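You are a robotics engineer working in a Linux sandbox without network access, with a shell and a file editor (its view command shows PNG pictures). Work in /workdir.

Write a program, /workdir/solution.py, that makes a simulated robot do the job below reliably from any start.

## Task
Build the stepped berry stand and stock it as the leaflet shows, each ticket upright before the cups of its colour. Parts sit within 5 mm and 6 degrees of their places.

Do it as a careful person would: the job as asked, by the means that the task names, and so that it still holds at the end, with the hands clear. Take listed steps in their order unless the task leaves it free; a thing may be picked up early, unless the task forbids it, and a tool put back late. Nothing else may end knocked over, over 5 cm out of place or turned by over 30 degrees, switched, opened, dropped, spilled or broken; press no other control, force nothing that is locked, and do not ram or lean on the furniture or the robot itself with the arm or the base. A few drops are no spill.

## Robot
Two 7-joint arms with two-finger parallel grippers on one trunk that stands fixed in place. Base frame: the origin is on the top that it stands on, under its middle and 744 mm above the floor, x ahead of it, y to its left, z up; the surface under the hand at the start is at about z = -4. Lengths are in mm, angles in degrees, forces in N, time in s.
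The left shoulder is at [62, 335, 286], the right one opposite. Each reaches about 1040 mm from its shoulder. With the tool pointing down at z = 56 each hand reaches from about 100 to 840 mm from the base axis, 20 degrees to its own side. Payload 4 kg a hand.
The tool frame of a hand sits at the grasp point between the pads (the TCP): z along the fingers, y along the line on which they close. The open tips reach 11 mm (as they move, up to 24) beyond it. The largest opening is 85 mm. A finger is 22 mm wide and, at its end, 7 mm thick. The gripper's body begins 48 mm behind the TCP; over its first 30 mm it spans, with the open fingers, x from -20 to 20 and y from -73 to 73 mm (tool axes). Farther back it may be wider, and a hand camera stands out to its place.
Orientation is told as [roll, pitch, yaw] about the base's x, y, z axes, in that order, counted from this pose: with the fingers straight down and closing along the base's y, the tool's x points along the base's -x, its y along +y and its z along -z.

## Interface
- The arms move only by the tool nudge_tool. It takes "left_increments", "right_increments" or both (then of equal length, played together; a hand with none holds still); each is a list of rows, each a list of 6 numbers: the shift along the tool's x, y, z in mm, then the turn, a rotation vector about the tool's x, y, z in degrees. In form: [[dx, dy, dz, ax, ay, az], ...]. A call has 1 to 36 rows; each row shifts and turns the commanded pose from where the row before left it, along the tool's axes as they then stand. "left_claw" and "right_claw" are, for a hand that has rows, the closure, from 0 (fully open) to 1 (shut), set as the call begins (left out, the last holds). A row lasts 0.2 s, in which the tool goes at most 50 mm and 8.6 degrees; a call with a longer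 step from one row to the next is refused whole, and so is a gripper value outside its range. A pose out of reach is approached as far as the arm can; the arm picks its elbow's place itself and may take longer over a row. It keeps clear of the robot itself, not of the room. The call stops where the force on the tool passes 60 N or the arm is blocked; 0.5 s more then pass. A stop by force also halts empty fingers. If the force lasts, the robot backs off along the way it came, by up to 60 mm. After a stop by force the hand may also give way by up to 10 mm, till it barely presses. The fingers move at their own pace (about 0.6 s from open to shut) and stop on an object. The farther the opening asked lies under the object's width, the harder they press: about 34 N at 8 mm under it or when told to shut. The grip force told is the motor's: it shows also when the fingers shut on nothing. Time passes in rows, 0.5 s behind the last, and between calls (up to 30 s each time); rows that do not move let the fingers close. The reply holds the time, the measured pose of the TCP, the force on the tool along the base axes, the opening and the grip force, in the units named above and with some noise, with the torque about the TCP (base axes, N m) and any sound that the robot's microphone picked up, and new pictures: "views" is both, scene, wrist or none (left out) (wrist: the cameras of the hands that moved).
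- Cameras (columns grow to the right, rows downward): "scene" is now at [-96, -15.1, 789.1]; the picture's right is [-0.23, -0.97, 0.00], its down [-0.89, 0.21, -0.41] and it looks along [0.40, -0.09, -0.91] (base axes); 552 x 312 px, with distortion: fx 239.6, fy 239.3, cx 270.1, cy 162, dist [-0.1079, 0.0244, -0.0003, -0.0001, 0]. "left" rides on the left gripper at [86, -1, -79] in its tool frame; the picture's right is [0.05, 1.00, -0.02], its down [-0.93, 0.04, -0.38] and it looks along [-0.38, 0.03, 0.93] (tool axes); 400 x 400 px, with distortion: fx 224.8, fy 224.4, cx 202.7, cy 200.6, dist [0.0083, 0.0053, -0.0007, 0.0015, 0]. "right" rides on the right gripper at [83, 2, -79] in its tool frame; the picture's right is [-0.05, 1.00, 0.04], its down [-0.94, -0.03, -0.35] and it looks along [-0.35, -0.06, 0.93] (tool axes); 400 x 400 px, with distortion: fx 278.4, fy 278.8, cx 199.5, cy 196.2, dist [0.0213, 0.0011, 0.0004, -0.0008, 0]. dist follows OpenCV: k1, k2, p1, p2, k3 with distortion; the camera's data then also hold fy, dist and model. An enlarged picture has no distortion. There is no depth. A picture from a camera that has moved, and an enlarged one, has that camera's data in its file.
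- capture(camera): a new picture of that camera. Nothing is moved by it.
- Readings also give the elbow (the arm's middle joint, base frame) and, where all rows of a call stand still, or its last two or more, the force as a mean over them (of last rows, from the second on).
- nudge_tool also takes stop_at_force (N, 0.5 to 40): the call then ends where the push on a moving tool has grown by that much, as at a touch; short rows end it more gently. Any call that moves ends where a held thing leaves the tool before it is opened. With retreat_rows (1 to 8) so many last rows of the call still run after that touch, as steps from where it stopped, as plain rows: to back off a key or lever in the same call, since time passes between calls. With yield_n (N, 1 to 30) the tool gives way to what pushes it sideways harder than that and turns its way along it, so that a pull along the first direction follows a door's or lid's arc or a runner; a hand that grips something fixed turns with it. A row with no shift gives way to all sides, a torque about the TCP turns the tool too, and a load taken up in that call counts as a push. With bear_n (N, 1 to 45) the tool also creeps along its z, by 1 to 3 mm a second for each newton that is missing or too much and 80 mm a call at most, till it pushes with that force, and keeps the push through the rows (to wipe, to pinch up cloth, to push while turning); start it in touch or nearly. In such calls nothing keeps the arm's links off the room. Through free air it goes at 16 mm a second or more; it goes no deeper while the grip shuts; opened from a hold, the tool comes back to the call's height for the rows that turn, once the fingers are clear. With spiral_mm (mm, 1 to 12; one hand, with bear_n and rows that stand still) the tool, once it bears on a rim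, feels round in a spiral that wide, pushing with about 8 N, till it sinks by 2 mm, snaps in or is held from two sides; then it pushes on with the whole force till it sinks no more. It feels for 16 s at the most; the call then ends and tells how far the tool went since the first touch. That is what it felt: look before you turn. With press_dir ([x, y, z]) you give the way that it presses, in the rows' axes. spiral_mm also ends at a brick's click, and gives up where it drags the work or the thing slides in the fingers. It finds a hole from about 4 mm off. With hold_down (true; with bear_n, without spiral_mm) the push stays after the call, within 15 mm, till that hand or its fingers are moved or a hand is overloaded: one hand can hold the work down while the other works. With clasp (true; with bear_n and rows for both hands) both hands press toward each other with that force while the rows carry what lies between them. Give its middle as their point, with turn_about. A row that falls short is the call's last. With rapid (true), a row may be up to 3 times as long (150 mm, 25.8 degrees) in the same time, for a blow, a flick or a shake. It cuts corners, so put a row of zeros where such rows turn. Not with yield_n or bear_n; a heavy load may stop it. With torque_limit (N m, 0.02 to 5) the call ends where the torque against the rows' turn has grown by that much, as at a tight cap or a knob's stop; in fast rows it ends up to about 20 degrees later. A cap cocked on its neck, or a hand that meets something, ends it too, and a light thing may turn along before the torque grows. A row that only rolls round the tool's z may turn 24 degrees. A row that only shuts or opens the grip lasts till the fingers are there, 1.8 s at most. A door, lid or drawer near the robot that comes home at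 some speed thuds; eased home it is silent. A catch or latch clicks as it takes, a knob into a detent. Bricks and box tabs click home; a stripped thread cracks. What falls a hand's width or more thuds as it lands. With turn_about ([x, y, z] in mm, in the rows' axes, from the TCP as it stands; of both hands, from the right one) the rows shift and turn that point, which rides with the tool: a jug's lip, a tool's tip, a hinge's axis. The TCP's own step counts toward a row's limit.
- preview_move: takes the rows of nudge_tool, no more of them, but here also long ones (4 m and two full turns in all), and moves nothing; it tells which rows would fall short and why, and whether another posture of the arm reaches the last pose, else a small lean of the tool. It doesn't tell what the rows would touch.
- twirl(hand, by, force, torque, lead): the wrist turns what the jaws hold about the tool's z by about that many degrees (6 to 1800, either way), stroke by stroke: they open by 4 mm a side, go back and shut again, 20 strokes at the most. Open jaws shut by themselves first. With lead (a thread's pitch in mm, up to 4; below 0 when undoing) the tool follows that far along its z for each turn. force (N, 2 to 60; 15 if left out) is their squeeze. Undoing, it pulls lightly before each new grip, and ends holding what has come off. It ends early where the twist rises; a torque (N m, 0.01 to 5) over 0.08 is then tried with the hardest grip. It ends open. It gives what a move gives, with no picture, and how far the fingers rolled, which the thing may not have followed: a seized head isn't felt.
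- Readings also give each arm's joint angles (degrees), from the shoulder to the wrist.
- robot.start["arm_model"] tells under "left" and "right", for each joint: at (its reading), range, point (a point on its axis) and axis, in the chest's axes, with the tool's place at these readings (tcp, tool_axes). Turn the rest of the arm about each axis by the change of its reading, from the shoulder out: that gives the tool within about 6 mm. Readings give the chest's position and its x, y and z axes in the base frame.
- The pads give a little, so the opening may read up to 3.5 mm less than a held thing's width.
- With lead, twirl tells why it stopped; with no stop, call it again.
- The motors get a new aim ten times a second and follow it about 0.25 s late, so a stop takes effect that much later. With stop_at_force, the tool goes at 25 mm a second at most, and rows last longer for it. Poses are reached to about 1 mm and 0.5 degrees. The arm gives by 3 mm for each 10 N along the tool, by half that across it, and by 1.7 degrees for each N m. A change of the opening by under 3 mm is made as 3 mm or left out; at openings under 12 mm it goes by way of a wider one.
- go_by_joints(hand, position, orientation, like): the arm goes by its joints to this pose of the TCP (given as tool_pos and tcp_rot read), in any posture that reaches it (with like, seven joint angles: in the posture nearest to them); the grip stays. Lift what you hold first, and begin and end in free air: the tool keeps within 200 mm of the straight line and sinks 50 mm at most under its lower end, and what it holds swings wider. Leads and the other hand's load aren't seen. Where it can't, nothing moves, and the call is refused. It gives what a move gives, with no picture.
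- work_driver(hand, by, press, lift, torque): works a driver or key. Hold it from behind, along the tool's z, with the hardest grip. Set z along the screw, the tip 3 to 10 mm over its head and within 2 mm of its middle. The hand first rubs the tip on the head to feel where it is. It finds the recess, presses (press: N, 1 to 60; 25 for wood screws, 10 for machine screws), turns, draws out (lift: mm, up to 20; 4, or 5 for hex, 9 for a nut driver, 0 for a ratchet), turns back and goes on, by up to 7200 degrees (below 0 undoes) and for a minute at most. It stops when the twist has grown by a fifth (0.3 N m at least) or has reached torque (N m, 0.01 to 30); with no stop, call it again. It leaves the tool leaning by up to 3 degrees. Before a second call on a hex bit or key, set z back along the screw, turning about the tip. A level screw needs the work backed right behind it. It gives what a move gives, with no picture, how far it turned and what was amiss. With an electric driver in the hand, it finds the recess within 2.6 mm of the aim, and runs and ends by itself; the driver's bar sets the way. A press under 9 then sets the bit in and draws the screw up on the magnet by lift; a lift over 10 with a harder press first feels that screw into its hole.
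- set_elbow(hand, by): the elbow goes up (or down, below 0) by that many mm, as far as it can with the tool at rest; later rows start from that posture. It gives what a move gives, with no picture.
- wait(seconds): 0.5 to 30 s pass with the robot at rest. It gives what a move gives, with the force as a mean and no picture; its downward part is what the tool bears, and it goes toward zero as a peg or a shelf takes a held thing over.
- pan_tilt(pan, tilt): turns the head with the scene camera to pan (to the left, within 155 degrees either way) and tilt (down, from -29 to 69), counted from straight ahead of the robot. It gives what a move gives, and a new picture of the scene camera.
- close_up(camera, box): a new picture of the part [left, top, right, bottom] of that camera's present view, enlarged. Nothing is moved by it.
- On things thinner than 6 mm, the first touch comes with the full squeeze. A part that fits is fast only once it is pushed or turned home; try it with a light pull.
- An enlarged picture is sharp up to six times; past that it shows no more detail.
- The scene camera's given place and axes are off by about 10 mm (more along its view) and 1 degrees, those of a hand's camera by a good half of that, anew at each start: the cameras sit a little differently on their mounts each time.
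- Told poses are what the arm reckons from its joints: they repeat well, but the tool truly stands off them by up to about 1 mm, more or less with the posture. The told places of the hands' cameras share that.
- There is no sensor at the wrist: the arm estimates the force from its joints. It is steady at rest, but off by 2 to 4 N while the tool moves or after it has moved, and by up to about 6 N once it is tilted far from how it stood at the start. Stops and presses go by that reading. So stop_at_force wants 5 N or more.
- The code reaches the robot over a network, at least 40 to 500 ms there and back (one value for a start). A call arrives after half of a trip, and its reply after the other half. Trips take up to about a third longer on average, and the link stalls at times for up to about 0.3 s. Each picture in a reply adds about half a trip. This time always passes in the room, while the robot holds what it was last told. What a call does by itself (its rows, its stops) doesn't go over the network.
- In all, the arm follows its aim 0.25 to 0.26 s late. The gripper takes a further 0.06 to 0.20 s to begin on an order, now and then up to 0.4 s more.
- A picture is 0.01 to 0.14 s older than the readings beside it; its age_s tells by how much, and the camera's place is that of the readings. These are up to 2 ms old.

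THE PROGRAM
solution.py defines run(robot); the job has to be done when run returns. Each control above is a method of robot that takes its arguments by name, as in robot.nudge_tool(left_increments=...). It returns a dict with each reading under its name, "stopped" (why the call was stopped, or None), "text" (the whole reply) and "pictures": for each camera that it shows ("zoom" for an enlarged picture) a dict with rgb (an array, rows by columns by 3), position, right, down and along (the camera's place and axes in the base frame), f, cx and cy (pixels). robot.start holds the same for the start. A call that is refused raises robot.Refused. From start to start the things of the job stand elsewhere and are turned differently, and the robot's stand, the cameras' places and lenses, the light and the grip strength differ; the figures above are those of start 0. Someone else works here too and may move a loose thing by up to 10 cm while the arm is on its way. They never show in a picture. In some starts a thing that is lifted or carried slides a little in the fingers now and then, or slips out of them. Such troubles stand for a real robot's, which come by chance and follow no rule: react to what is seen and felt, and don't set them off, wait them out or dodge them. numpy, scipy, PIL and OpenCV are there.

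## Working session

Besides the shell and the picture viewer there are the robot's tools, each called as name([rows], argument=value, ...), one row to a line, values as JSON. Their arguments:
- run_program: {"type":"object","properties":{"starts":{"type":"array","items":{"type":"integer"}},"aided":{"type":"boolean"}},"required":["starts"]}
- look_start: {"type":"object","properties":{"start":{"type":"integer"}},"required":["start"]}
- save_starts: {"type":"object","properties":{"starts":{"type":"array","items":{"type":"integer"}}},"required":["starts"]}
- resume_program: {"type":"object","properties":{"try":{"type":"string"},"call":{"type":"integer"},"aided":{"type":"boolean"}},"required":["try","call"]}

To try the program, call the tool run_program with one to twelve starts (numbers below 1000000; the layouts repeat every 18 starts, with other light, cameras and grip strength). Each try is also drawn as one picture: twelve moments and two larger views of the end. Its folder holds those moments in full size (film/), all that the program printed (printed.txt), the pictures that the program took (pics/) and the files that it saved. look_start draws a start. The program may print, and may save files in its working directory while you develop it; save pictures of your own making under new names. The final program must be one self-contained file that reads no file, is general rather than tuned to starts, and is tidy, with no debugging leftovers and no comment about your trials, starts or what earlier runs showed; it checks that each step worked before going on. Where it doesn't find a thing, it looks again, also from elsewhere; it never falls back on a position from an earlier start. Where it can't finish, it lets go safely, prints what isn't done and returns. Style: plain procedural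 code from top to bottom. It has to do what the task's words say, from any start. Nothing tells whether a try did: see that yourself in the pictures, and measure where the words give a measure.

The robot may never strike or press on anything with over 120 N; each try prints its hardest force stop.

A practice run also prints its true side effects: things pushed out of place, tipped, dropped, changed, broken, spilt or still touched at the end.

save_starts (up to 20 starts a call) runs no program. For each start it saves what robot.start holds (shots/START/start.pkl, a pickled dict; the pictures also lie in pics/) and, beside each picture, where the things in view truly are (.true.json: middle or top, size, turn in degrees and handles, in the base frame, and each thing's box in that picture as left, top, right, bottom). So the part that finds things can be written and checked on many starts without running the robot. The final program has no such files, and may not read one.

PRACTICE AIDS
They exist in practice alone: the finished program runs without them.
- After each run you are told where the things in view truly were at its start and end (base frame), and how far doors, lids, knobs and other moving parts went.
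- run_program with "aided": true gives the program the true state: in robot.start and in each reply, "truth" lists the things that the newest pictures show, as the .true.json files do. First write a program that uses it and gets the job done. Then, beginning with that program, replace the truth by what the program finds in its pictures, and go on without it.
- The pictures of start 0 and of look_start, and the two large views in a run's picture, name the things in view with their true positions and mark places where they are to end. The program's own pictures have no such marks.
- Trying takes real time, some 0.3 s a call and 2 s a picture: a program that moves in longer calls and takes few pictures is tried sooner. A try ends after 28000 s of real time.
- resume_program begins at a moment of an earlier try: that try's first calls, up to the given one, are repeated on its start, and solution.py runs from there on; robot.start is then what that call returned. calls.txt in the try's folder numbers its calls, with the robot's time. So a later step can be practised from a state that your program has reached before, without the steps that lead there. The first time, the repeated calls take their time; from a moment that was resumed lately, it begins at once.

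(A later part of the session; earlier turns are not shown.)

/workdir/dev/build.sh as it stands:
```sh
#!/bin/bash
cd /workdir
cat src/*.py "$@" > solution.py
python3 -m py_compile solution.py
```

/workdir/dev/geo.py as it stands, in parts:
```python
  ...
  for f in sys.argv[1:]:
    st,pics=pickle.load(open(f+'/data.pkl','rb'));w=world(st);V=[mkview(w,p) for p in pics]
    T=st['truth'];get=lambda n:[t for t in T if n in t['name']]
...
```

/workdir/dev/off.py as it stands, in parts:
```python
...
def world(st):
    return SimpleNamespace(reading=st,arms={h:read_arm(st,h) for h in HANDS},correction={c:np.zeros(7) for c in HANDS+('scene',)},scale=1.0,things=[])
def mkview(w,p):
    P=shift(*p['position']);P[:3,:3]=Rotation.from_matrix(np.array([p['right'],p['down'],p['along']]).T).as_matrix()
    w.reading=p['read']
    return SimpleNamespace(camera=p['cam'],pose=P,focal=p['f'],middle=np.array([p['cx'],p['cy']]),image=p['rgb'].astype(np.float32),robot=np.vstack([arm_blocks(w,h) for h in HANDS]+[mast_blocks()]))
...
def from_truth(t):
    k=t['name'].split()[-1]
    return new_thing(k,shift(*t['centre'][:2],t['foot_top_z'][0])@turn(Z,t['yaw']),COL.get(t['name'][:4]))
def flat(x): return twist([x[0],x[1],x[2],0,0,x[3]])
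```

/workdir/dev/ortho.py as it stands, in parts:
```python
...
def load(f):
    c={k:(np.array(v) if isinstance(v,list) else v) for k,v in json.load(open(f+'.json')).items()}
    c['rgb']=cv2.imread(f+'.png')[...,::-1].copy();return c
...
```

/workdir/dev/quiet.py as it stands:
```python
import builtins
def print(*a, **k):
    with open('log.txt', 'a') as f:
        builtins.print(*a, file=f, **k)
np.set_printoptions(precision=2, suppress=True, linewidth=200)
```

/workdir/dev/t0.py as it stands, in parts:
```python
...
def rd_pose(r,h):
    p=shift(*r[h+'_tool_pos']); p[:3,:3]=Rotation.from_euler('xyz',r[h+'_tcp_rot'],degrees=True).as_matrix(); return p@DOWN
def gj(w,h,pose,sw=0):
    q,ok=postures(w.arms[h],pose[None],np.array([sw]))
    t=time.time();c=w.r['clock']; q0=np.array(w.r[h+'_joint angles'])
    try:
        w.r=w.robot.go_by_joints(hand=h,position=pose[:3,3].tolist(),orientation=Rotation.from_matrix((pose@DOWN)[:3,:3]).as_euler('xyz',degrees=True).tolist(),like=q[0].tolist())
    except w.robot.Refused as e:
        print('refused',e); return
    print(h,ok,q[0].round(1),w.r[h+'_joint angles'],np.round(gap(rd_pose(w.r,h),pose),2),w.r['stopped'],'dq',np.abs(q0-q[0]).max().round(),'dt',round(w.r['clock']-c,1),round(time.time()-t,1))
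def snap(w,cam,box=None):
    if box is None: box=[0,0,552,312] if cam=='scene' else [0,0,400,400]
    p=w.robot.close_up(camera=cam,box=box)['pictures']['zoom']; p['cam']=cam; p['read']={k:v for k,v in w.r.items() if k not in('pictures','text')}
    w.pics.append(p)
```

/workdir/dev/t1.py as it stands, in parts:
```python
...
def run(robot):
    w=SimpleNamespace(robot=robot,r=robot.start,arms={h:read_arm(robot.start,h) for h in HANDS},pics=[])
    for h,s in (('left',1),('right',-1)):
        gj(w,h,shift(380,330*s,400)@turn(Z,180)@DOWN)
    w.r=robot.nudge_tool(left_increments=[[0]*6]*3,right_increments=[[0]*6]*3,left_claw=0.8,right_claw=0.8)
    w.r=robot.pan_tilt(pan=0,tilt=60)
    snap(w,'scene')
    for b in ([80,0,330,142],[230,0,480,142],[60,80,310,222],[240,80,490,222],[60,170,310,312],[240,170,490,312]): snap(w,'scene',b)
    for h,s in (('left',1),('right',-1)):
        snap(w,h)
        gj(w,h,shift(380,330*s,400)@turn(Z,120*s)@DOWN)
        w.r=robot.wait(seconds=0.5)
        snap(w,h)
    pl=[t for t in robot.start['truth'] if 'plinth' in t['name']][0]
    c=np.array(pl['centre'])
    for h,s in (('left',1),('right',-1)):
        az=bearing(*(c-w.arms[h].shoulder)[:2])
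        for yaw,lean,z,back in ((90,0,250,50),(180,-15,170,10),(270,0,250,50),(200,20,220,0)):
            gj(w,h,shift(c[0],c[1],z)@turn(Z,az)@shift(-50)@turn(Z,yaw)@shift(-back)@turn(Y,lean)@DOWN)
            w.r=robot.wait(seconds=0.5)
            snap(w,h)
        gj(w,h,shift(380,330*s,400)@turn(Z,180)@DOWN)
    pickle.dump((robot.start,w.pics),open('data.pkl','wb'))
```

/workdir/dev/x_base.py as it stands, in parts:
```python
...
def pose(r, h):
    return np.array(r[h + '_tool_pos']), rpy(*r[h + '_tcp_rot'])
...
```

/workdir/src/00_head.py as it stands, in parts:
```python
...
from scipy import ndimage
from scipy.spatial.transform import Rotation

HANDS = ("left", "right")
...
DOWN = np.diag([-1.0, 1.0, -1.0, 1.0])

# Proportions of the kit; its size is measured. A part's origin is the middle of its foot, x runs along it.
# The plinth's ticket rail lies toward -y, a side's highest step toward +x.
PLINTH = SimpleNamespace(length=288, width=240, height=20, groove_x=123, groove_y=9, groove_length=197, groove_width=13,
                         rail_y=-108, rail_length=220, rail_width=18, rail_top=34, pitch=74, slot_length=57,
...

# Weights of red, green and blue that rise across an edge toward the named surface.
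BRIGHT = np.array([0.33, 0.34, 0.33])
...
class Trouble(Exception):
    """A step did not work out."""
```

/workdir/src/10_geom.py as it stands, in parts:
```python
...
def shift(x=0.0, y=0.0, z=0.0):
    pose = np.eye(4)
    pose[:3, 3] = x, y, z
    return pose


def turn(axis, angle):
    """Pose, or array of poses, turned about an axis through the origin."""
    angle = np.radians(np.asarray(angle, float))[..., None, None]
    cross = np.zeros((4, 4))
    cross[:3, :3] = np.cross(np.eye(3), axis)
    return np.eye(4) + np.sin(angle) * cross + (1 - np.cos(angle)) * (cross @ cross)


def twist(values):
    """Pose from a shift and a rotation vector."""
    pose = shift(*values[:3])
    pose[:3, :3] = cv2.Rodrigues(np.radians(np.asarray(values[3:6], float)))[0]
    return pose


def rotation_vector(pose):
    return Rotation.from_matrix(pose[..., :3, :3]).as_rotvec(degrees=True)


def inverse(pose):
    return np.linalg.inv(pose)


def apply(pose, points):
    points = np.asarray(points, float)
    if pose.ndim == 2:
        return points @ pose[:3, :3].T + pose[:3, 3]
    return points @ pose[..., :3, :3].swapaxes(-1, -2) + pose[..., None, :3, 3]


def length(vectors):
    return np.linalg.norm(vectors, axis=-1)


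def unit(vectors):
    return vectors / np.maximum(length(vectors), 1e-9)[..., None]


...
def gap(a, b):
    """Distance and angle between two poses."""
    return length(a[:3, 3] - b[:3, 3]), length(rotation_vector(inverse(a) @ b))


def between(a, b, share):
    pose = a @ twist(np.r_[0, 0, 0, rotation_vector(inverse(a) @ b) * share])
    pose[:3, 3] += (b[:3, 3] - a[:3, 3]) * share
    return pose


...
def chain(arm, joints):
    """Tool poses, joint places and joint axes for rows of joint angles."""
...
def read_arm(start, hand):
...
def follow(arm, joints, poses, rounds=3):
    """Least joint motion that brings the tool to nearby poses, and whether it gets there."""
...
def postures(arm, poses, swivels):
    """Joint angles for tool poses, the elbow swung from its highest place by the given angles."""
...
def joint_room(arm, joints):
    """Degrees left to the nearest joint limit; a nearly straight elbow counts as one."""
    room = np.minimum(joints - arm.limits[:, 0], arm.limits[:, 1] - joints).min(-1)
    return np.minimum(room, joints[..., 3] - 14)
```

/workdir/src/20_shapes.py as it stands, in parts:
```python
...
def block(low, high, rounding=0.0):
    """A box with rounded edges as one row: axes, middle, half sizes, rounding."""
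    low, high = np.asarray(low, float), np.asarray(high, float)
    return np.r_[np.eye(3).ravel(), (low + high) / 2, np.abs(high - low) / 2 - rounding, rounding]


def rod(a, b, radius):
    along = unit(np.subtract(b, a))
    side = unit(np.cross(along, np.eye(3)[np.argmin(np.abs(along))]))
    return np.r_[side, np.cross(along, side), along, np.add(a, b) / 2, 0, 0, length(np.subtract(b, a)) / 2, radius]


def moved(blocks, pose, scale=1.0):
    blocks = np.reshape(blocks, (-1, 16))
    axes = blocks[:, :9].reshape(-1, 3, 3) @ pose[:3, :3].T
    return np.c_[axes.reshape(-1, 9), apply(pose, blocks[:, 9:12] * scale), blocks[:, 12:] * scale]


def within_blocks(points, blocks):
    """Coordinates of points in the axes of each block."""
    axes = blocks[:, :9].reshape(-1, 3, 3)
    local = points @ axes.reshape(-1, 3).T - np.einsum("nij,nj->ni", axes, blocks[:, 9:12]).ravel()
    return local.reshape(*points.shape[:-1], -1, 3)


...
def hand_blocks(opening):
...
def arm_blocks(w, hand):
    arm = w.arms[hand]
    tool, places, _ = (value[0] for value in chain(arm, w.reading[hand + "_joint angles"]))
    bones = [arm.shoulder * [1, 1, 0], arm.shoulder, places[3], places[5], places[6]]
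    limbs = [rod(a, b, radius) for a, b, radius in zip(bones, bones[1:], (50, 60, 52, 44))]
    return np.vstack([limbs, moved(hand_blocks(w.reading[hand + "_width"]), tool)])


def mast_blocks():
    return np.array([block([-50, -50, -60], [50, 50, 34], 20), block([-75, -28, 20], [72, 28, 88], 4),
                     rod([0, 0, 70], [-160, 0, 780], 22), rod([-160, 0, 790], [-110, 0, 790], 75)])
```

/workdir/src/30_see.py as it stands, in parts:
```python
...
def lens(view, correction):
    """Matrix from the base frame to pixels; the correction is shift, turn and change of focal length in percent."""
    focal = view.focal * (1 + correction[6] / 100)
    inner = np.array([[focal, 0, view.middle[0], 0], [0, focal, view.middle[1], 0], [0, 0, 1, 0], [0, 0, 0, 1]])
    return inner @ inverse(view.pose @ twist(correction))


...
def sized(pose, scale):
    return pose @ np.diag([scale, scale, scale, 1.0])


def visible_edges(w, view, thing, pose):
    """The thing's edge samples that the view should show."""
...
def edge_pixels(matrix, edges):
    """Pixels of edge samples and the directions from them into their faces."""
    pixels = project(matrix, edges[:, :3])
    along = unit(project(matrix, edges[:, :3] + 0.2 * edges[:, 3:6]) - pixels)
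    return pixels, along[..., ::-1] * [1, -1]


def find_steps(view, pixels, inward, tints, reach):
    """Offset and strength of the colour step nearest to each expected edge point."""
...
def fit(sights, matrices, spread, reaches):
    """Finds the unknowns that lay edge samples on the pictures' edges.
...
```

View /workdir/pics/a.png

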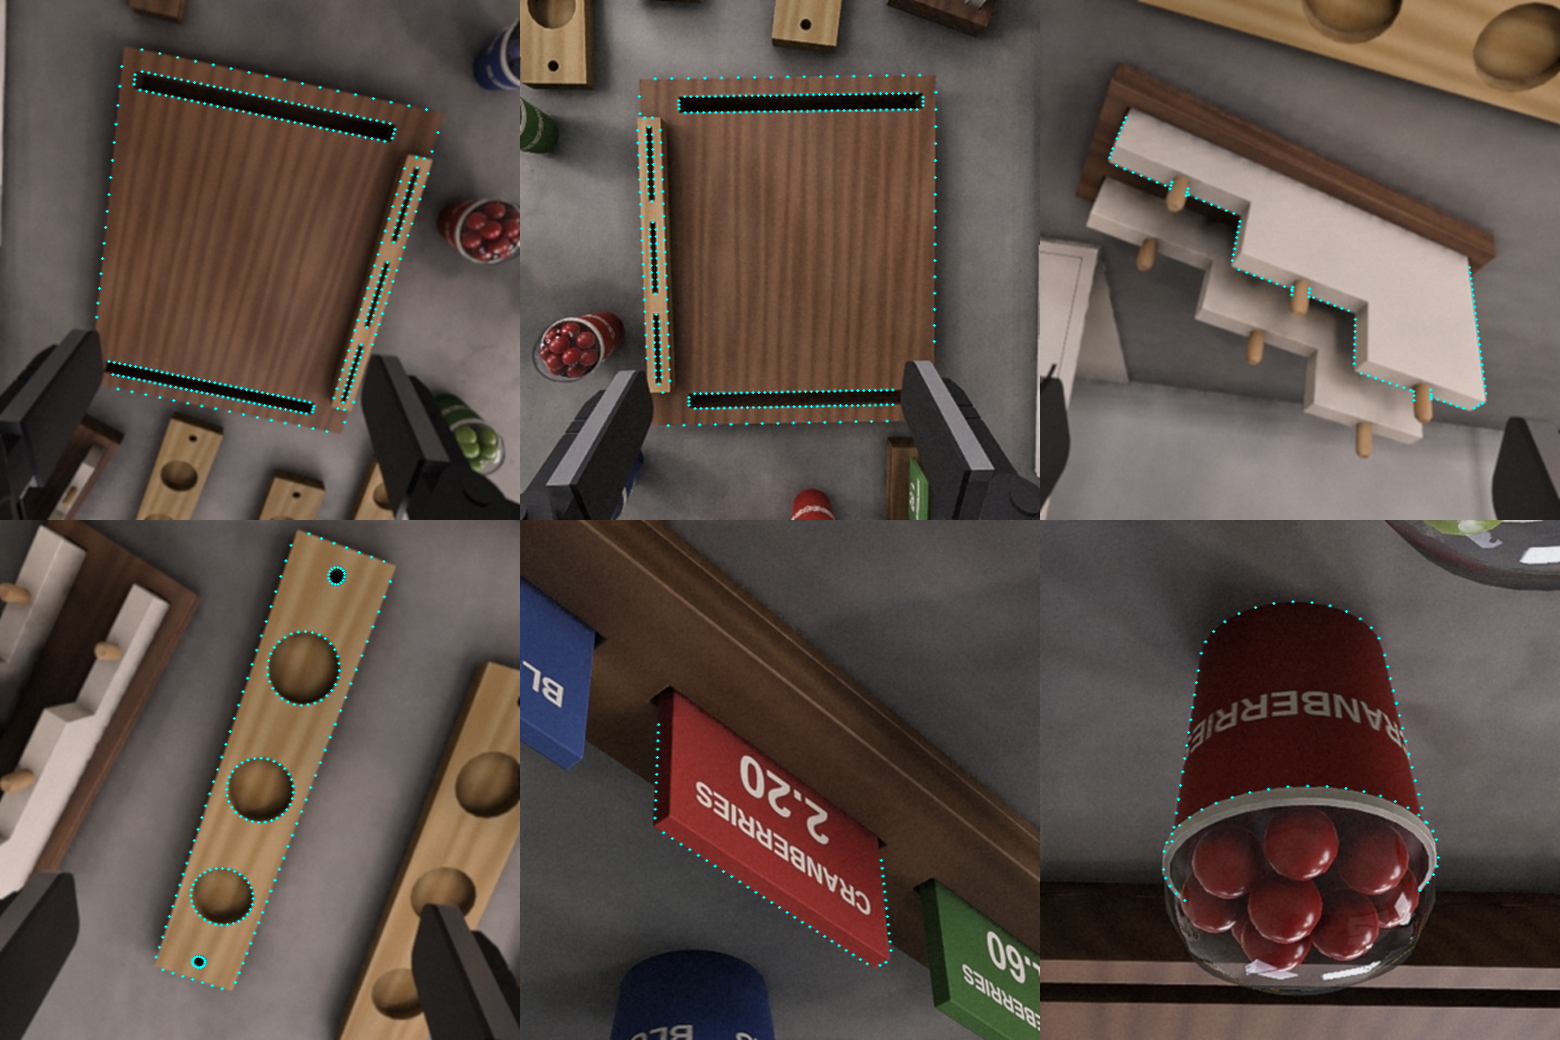

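```bash
cd /workdir; python3 - <<'EOF'
import re
s=open('src/00_head.py').read()
a=s.index('PLINTH =');b=s.index('# Weights')
s=s[:a]+'''PLINTH = SimpleNamespace(length=288, width=240, height=21.8, groove_x=123.2, groove_y=10.9, groove_length=198,
                         groove_width=12.85, rail_y=-108.5, rail_length=218.6, rail_width=17.8, rail_top=33.8, pitch=73.55,
                         slot_length=57.25, slot_width=4.85)
SIDE = SimpleNamespace(run=65.45, thickness=11.9, low=37.7, rise=31.7, peg_radius=3.9, peg_height=16)
TREAD = SimpleNamespace(length=274, width=53.6, height=12.9, hole_x=123.1, hole_radius=4.4, pitch=73.4, pocket_radius=19.75)
TICKET = SimpleNamespace(length=55.55, thickness=3.97, height=39.7)
CUP = SimpleNamespace(foot_radius=17.4, neck_radius=22.6, neck=43.5, rim_radius=23.7, rim=45.8, height=65.3)

'''+s[b:]
open('src/00_head.py','w').write(s)
EOF
dev/build.sh; cat > dev/geo2.py <<'EOF'
from off import *
for f in sys.argv[1:]:
    st,pics=pickle.load(open(f+'/data.pkl','rb'));w=world(st)
    pics=[p for p in pics if p['cam']!='scene'];V=[mkview(w,p) for p in pics]
    T=st['truth'];w.things=[from_truth(t) for t in T];pl=w.things[0];w.scale=T[0]['size'][0]/288
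    for v,p in zip(V,pics):
        v.q=np.array(p['read'][v.camera+'_joint angles']);t,v.P,v.A=(a[0] for a in chain(w.arms[v.camera],v.q))
    print(f)
    for h in HANDS:
      sights=[(v,visible_edges(w,v,pl,pl.pose)) for v in V if v.camera==h];sights=[s for s in sights if len(s[1])>70]
      for mode in ('none','joint','free'):
        n={'none':0,'joint':6,'free':6*len(sights)}[mode]
        def mats(x):
            out=[]
            for i,(v,e) in enumerate(sights):
                E=np.eye(4)
                if mode=='joint':
                    d=np.r_[x[12:],0];E=twist(np.r_[np.radians(d)@np.cross(v.P,v.A),d@v.A])
                if mode=='free': E=shift(*v.P[5])@twist(x[12+6*i:][:6])@shift(*-v.P[5])
                out.append(lens(v,x[5:12])@inverse(E)@sized(pl.pose@flat(x),w.scale*(1+x[4]/100)))
            return out
        x,sd,sup=fit(sights,mats,[5,5,5,2,3]+[5,5,5,1,1,1,1]+{'none':[],'joint':[.1]*6,'free':[.4,.4,.4,.08,.08,.08]*len(sights)}[mode],(12,10,6,4,3,2,1,1))
        r=np.concatenate([find_steps(v,*edge_pixels(m,e),e[:,12:],2)[0] for (v,e),m in zip(sights,mats(x))])
        print(h[0],len(sights),mode[0],x[:5],x[5:12],x[12:18] if mode=='joint' else sd[[2,3,4,7,10,11]],np.median(abs(r)).round(3))
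EOF
python3 dev/geo2.py runs/006_start8 runs/006_start7 runs/005_start0 runs/005_start14
```

```text
runs/006_start8
l 5 n [-0.05  0.56  0.02  0.15 -0.28] [ 3.39  1.13  2.96  0.39 -0.16 -0.55  0.34] [0.34 0.22 0.48 0.6  0.21 0.47] 0.125
l 5 j [-0.09  0.14  0.01  0.12 -0.24] [ 3.51  1.13  3.    0.39 -0.19 -0.52  0.34] [ 0.   -0.01 -0.02 -0.02 -0.03  0.01] 0.113
l 5 f [-0.04  0.5   0.63 -0.01 -0.15] [ 3.97  1.41  2.3   0.4  -0.26 -0.4   0.24] [2.01 0.34 0.68 2.39 0.32 0.55] 0.108
r 7 n [-0.03  0.86  0.65 -0.01 -0.36] [ 2.48  2.31 -0.95 -0.17  0.12 -0.2   0.14] [0.25 0.07 0.13 0.58 0.05 0.17] 0.213
r 7 j [ 0.51  0.3   0.93 -0.02 -0.37] [ 2.41  2.28 -1.03 -0.17  0.12 -0.23  0.18] [ 0.   -0.04  0.06 -0.    0.02  0.05] 0.175
r 7 f [-0.    0.75  0.7  -0.08 -0.1 ] [ 3.02  2.13 -1.62 -0.19  0.01 -0.16  0.09] [1.32 0.14 0.35 1.77 0.12 0.42] 0.15
runs/006_start7
l 6 n [ 0.55  0.31 -0.16 -0.23 -0.37] [ 1.15 -1.29 -3.35  0.23 -0.09 -0.55 -0.2 ] [0.36 0.09 0.07 0.55 0.08 0.18] 0.257
l 6 j [ 0.08  0.3   0.23 -0.16 -0.42] [ 0.92 -1.3  -3.64  0.21 -0.05 -0.6  -0.17] [ 0.   -0.01  0.02  0.02  0.01  0.02] 0.249
l 6 f [ 0.54  0.47 -0.62 -0.2  -0.51] [ 1.2  -1.68 -3.26  0.18 -0.09 -0.59  0.07] [1.98 0.18 0.34 2.25 0.16 0.42] 0.224
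r 5 n [-0.03  0.68 -0.27 -0.08 -0.27] [-0.16 -6.55 -2.9  -0.42  0.17 -0.08  0.33] [0.32 0.26 0.41 0.57 0.25 0.39] 0.158
r 5 j [-0.43  0.77 -0.98 -0.2  -0.14] [ 0.15 -6.6  -2.36 -0.39  0.12  0.05  0.2 ] [ 0.    0.01 -0.02  0.    0.   -0.04] 0.155
r 5 f [-0.1   0.7  -0.37 -0.17 -0.2 ] [ 0.19 -6.26 -2.32 -0.36  0.11 -0.    0.07] [2.02 0.36 0.64 2.4  0.35 0.5 ] 0.153
runs/005_start0
l 6 n [ 0.8   1.25 -0.65  0.53 -0.2 ] [-7.13 -2.57  1.96  0.15 -0.18 -0.03  0.15] [0.33 0.04 0.09 0.35 0.04 0.11] 0.114
l 6 j [ 0.6   0.42 -0.34  0.54  0.01] [-7.58 -2.6   2.01  0.15 -0.11 -0.   -0.02] [ 0.   -0.05  0.03 -0.03  0.04  0.  ] 0.099
l 6 f [ 0.64  1.21 -0.13  0.49 -0.24] [-7.2  -1.93  2.15  0.24 -0.18  0.03 -0.03] [1.72 0.16 0.25 1.65 0.14 0.34] 0.103
r 6 n [-0.52  1.21 -0.46  0.5  -0.5 ] [-1.73  5.36 -2.31 -0.29  0.08 -0.62 -0.06] [0.36 0.05 0.09 0.72 0.05 0.19] 0.246
r 6 j [-1.12  0.81 -0.03  0.45 -0.57] [-1.14  5.71 -2.68 -0.25 -0.02 -0.55  0.01] [-0.   -0.03 -0.01  0.02  0.07  0.01] 0.195
r 6 f [-0.54  1.02 -0.9   0.48 -0.42] [-1.48  5.32 -1.83 -0.27  0.06 -0.59 -0.09] [1.79 0.19 0.29 1.78 0.18 0.38] 0.147
runs/005_start14
l 6 n [ 0.04 -0.42  0.04  0.33 -0.21] [  1.16   0.96 -11.3   -0.39  -0.39  -0.18  -0.28] [0.37 0.06 0.12 0.63 0.05 0.22] 0.231
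l 6 j [-0.64  0.65  0.83  0.43 -0.72] [  1.4    1.32 -10.8   -0.36  -0.42  -0.27  -0.21] [0.   0.03 0.01 0.04 0.02 0.04] 0.23
l 6 f [-0.18  0.11 -0.35  0.46 -0.7 ] [ 0.81  0.59 -9.49 -0.42 -0.35 -0.28 -0.22] [1.75 0.22 0.3  1.67 0.19 0.4 ] 0.222
r 5 n [ 0.42 -0.21  0.13  0.39 -0.35] [ 3.44  0.08 -5.24 -0.04  0.65 -0.15  0.09] [0.5  0.05 0.18 0.7  0.04 0.2 ] 0.149
r 5 j [ 0.59 -0.65  0.32  0.41 -0.37] [ 3.4   0.59 -4.8   0.04  0.66 -0.16 -0.1 ] [0.   0.   0.01 0.01 0.03 0.03] 0.15
r 5 f [ 0.4  -0.23 -0.03  0.44 -0.42] [ 3.55  0.58 -4.17  0.07  0.64 -0.2  -0.12] [1.85 0.19 0.42 1.92 0.17 0.46] 0.147
```

```bash
cd /workdir; cat > src/25_clear.py <<'EOF'
# ---------------------------------------------------------------- clearance

def beads(blocks, size):
    """Balls (place, radius) that cover the surfaces of blocks."""
    found = []
    for b in blocks:
        half = b[12:15] + b[15]
        radius = min(half.min(), max(size, b[15]))
        inner = half - radius
        grid = np.stack(np.meshgrid(*[np.linspace(-h, h, int(np.ceil(2 * h / (1.3 * max(radius, size)))) + 1) for h in inner]),
                        -1).reshape(-1, 3)
        grid = grid[(np.abs(grid) >= inner - 1e-6).any(1)]
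        found.append(np.c_[grid @ b[:9].reshape(3, 3) + b[9:12], np.full(len(grid), radius)])
    return np.vstack(found)


def clearance(points, radii, blocks):
    """Least distance of each row of balls from the blocks."""
    least = np.full(len(points), 200.0)
    if not len(points):
        return least
    middles = points.mean(1)
    spans = (length(points - middles[:, None]) + radii).max(1)
    rough = length(np.maximum(np.abs(within_blocks(middles, blocks)) - blocks[:, 12:15], 0)) - blocks[:, 15]
    for b, near in zip(blocks, rough.T - spans < 60):
        if near.any():
            over = np.abs((points[near] - b[9:12]) @ b[:9].reshape(3, 3).T) - b[12:15]
            away = length(np.maximum(over, 0)) + np.minimum(over.max(-1), 0) - b[15] - radii
            least[near] = np.minimum(least[near], away.min(1))
    return least


def swollen(blocks, by):
    return blocks + np.r_[np.zeros(15), by]


def other_hand(hand):
    return HANDS[hand == "left"]


def surroundings(w, skip=()):
    return np.vstack([block([-400, -1500, -500], [1500, 1500, w.table]), *w.room.values()]
                     + [moved(t.blocks, t.pose, w.scale) for t in w.things
                        if t.pose is not None and not any(t is s for s in skip)])


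def own_column(w, hand):
    shoulder = w.arms[hand].shoulder
    return np.array([rod(shoulder * [1, 1, 0], shoulder, 54), rod(shoulder - 40 * Z, shoulder, 72)])


def hand_room(w, hand, tools, balls, skip=()):
    """Clearance of balls that ride on the tool, for each of its poses."""
    blocks = np.vstack([surroundings(w, skip), swollen(arm_blocks(w, other_hand(hand)), 30), own_column(w, hand),
                        swollen(mast_blocks(), 6)])
    return clearance(apply(tools, balls[:, :3]), balls[:, 3], blocks)


def limb_room(w, hand, joints, skip=()):
    """Clearance of upper arm, forearm and wrist for each posture."""
    _, places, _ = chain(w.arms[hand], joints)
    points = np.concatenate([np.linspace(places[:, a], places[:, b], count, axis=1)[:, first:]
                             for a, b, count, first in ((1, 3, 10, 3), (3, 5, 8, 1), (5, 6, 5, 1))], 1)
    blocks = np.vstack([surroundings(w, skip), swollen(arm_blocks(w, other_hand(hand)), 20), swollen(mast_blocks(), 20)])
    return np.minimum(clearance(points, np.repeat([58, 52, 42], [7, 7, 4]), blocks),
                      clearance(points[:, 12:], 44, own_column(w, hand)))


EOF
cat > src/40_act.py <<'EOF'
# ---------------------------------------------------------------- moving

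def call(w, control, **arguments):
    try:
        reply = getattr(w.robot, control)(**arguments)
    except w.robot.Refused as refusal:
        raise Trouble(f"{control} was refused: {refusal}") from None
    if "left_tool_pos" in reply:
        w.reading = reply
    return reply


def tool_of(w, hand):
    roll, pitch, yaw = w.reading[hand + "_tcp_rot"]
    return shift(*w.reading[hand + "_tool_pos"]) @ turn(Z, yaw) @ turn(Y, pitch) @ turn(X, roll) @ DOWN


def joints_of(w, hand):
    return np.array(w.reading[hand + "_joint angles"])


def nudge(w, hand, rows, opening=None, **options):
    if opening is not None:
        options[hand + "_claw"] = float(np.clip(1 - opening / 85, 0, 1))
    return call(w, "nudge_tool", **{hand + "_increments": np.asarray(rows, float).tolist()}, **options)


def set_fingers(w, hand, opening):
    return nudge(w, hand, np.zeros((3, 6)), opening)[hand + "_width"]


def rows_between(start, goal, pace):
    distance, angle = gap(start, goal)
    count = min(34, int(max(distance / pace, angle / min(8.0, pace))) + 1)
    poses = np.array([between(start, goal, i / count) for i in range(count + 1)])
    steps = inverse(poses[:-1]) @ poses[1:]
    return np.c_[steps[:, :3, 3], rotation_vector(steps)]


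def glide(w, hand, goal, pace=25, opening=None):
    """Moves the tool along a straight line and lets it settle."""
    reply = nudge(w, hand, np.vstack([rows_between(tool_of(w, hand), goal, pace), np.zeros((1, 6))]), opening)
    distance, angle = gap(tool_of(w, hand), goal)
    if reply["stopped"] or distance > 8 or angle > 3:
        raise Trouble(reply["stopped"] or f"the {hand} hand fell short")


def carried_balls(w, hand):
    blocks = hand_blocks(w.reading[hand + "_width"])
    if w.held[hand]:
        blocks = np.vstack([blocks, moved(w.held[hand].blocks, w.hold[hand], w.scale)])
    return beads(blocks, 14)


def posture_room(w, hand, joints):
    """Clearance of the whole arm with its load; the limbs need more of it than the hand."""
    skip = [w.held[hand]]
    return np.minimum(hand_room(w, hand, chain(w.arms[hand], joints)[0], carried_balls(w, hand), skip),
                      limb_room(w, hand, joints, skip) - 5)


def route(w, hand, goal):
    """Postures to pass on a clear way to the goal posture."""
    arm, start = w.arms[hand], joints_of(w, hand)
    ends = np.array([start, goal])
    end_tools, end_room = chain(arm, ends)[0], np.minimum(posture_room(w, hand, ends), 25)
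    nodes = [ends]
    for way in (np.array([Z, Z]), unit(Z - 2 * end_tools[:, :3, 2])):
        joints = ends
        for rise in (50, 100, 150, 200):
            tools = end_tools.copy()
            tools[:, :3, 3] += rise * way
            joints, reached = follow(arm, joints, tools)
            nodes.append(joints[reached])
    for share in (0, 0.33, 0.67, 1):
        first, *_, last = start + (goal - start) * share
        nodes += [[[first * keep, lean, 0, bend, 0, 180 - lean - bend, last]]
                  for keep in (1, 0.6) for lean, bend in ((-12, 115), (8, 100), (3, 86), (25, 70))]
    nodes.append((start + goal) / 2 + w.random.normal(size=(40, 7)) * [30, 20, 30, 20, 20, 25, 40] + [0, -10, 0, -10, 0, 10, 0])
    nodes = np.vstack(nodes)
    nodes = nodes[(np.arange(len(nodes)) < 2) | (joint_room(arm, nodes) > 3) & (posture_room(w, hand, nodes) > end_room.min() - 2)]
    costs = np.abs(nodes[:, None] - nodes).max(-1) + 0.3 * length(nodes[:, None] - nodes) + 25
    checked = set()
    for _ in range(400):
        before = dijkstra(costs, indices=1, return_predecessors=True)[1]
        if before[0] < 0:
            break
        path = [0]
        while path[-1] != 1:
            path.append(before[path[-1]])
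        legs = [leg for leg in zip(path, path[1:]) if leg not in checked]
        if not legs:
            return nodes[path[1:]]
        for a, b in legs:
            joints = np.linspace(nodes[a], nodes[b], int(costs[a, b] / 3))
            tools = chain(arm, joints)[0]
            away = length(tools[:, None, :3, 3] - end_tools[:, :3, 3])
            checked.add((a, b))
            if (posture_room(w, hand, joints) < np.minimum((end_room - 3 + away / 10).min(1), 22)).any():
                costs[a, b] = costs[b, a] = np.inf
    raise Trouble(f"no clear way for the {hand} arm")


def travel(w, hand, goal):
    """Takes the arm to a posture."""
    if np.abs(joints_of(w, hand) - goal).max() < 1:
        return
    for joints in route(w, hand, goal):
        tool = chain(w.arms[hand], joints)[0][0]
        reply = call(w, "go_by_joints", hand=hand, position=tool[:3, 3].tolist(), like=joints.tolist(),
                     orientation=Rotation.from_matrix((tool @ DOWN)[:3, :3]).as_euler("xyz", degrees=True).tolist())
        if reply["stopped"] or gap(tool_of(w, hand), tool)[0] > 10:
            raise Trouble(reply["stopped"] or f"the {hand} arm fell short")
    call(w, "wait", seconds=0.5)


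def best_postures(w, hand, paths, skip=()):
    """For each row of tool poses, the best posture in which to begin it and its cost (infinite if there is none)."""
    arm, swivels = w.arms[hand], np.array([0, 14, -14, 28, -28, 44, -44, 60, -60, 80, -80])
    poses = np.repeat(paths, len(swivels), 0)
    first, usable = postures(arm, poses[:, 0], np.tile(swivels, len(paths)))
    cost = np.where(usable, np.tile((swivels / 60) ** 2, len(paths)), np.inf)
    joints, worst = first.copy(), np.zeros(len(first))
    for i in range(paths.shape[1]):
        alive = np.flatnonzero(np.isfinite(cost))
        if not len(alive):
            break
        joints[alive], reached = follow(arm, joints[alive], poses[alive, i])
        slack, room = joint_room(arm, joints[alive]), limb_room(w, hand, joints[alive], skip)
        cost[alive[~reached | (slack < 3) | (room < 12)]] = np.inf
        strain = (np.maximum(1 - slack / 16, 0) ** 2 + np.maximum(1 - room / 50, 0) ** 2
                  + 0.3 * np.maximum(1 - np.abs(joints[alive, 5]) / 20, 0) ** 2)
        worst[alive] = np.maximum(worst[alive], 5 * strain)
    cost = (cost + worst).reshape(len(paths), -1)
    return first.reshape(len(paths), -1, 7)[np.arange(len(paths)), cost.argmin(1)], cost.min(1)


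def visit(w, hand, tools, costs=0.0):
    """Takes the tool to whichever of the poses suits the arm best."""
    joints, strain = best_postures(w, hand, tools[:, None], [w.held[hand]])
    strain += costs + np.abs(joints - joints_of(w, hand)).max(1) / 200
    strain[hand_room(w, hand, tools, carried_balls(w, hand), [w.held[hand]]) < 22] = np.inf
    if not np.isfinite(strain.min()):
        raise Trouble(f"the {hand} hand cannot get there")
    travel(w, hand, joints[strain.argmin()])


def park(w, hand):
    if gap(tool_of(w, hand), chain(w.arms[hand], PARKED)[0][0]) > (3, 0) or abs(joints_of(w, hand)[6]) > 20:
        travel(w, hand, PARKED)


# ---------------------------------------------------------------- taking pictures

def camera_pose(picture):
    pose = shift(*picture["position"])
    pose[:3, :3] = Rotation.from_matrix(np.c_[picture["right"], picture["down"], picture["along"]]).as_matrix()
    return pose


def snap(w, camera, box=None):
    """An undistorted view, white balanced, with the robot's shape at that moment."""
    height, width = w.robot.start["pictures"][camera]["rgb"].shape[:2]
    box = [0, 0, width, height] if box is None else [int(value) for value in box]
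    picture = call(w, "close_up", camera=camera, box=box)["pictures"]["zoom"]
    return SimpleNamespace(camera=camera, pose=camera_pose(picture), focal=picture["f"],
                           middle=np.array([picture["cx"], picture["cy"]]),
                           image=(picture["rgb"] * w.balance[camera]).astype(np.float32),
                           robot=np.vstack([arm_blocks(w, "left"), arm_blocks(w, "right"), mast_blocks()]))


def snap_at(w, camera, points):
    """An enlarged view that frames the points as far as the camera sees them."""
    data = w.robot.start["pictures"][camera]
    pose = w.head if camera == "scene" else tool_of(w, camera) @ w.mount[camera]
    seen = apply(inverse(pose @ twist(w.correction[camera])), points)
    flat = np.clip(seen[:, :2] / np.maximum(seen[:, 2:], 1), -1.5, 1.5)
    radius = (flat ** 2).sum(1, keepdims=True)
    size = np.array(data["rgb"].shape[1::-1])
    first, second = data.get("dist", (0, 0))[:2]
    pixels = np.clip(flat * (1 + first * radius + second * radius ** 2) * data["f"] + [data["cx"], data["cy"]], 0, size)
    span = size * np.clip((np.ptp(pixels, axis=0) / size).max(), 0.22, 1)
    corner = np.clip((pixels.min(0) + pixels.max(0) - span) / 2, 0, size - span)
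    return snap(w, camera, np.r_[corner, corner + span])


def turn_head(w, pan, tilt):
    w.head = camera_pose(call(w, "pan_tilt", pan=float(pan), tilt=float(tilt))["pictures"]["scene"])


EOF
python3 - <<'EOF'
s=open('src/00_head.py').read()
s=s.replace("from scipy.spatial","from scipy.sparse.csgraph import dijkstra\nfrom scipy.spatial")
s=s.replace("\n# Proportions","PARKED = np.array([0.0, 5.0, 0.0, 84.0, 0.0, 91.0, 0.0])\n\n# Proportions")
open('src/00_head.py','w').write(s)
EOF
cat > src/80_world.py <<'EOF'
def new_world(robot):
    start = robot.start
    cameras = HANDS + ("scene",)
    w = SimpleNamespace(robot=robot, reading=start, arms={hand: read_arm(start, hand) for hand in HANDS},
                        head=camera_pose(start["pictures"]["scene"]), correction={c: np.zeros(7) for c in cameras},
                        balance={c: np.ones(3) for c in cameras}, held=dict.fromkeys(HANDS), hold={}, things=[], room={},
                        table=-4.0, scale=1.0, random=np.random.default_rng(0))
    w.mount = {hand: inverse(tool_of(w, hand)) @ camera_pose(start["pictures"][hand]) for hand in HANDS}
    return w


EOF
cat > dev/t3.py <<'EOF'
import pickle
def run(robot):
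    w=new_world(robot);D={}
    for h in HANDS: park(w,h)
    turn_head(w,0,42); D['far']=[snap(w,'scene',[110,60,442,252])]
    turn_head(w,0,64)
    D['whole']=[snap(w,'scene')]
    D['tiles']=[snap(w,'scene',[x,y,x+200,y+114]) for y in (0,99,198) for x in (0,176,352)]
    for h,s in (('left',1),('right',-1)):
        D[h]=[snap(w,h)]
        travel(w,h,PARKED+[0,0,0,0,0,0,60]); D[h].append(snap(w,h))
    pickle.dump((robot.start,D),open('data.pkl','wb'))
    h='left'
    ref=D[h][-1].pose@inverse(w.mount[h]); acc=np.eye(4)
    for row in ([0]*6,[0]*6,[.3,0,0,0,0,0],[0,.3,0,0,0,0],[0,0,0,0,0,.2],[0,-.6,0,0,0,0],[0,30,0,0,0,0],[0,0,20,0,0,0],[0,-30,0,0,0,0],[0]*6):
        r=nudge(w,h,[row,[0]*6]);acc=acc@twist(row)
        e=inverse(ref@acc)@tool_of(w,h);v=snap(w,h);e2=inverse(ref@acc)@v.pose@inverse(w.mount[h])
        call(w,'wait',seconds=1);v=snap(w,h);e3=inverse(ref@acc)@v.pose@inverse(w.mount[h])
        print(row,*[np.r_[a[:3,3],rotation_vector(a)] for a in (e,e2,e3)],w.reading['left_wrist_force'])
EOF
dev/build.sh dev/quiet.py dev/t3.py
```

```text
(no output)
```

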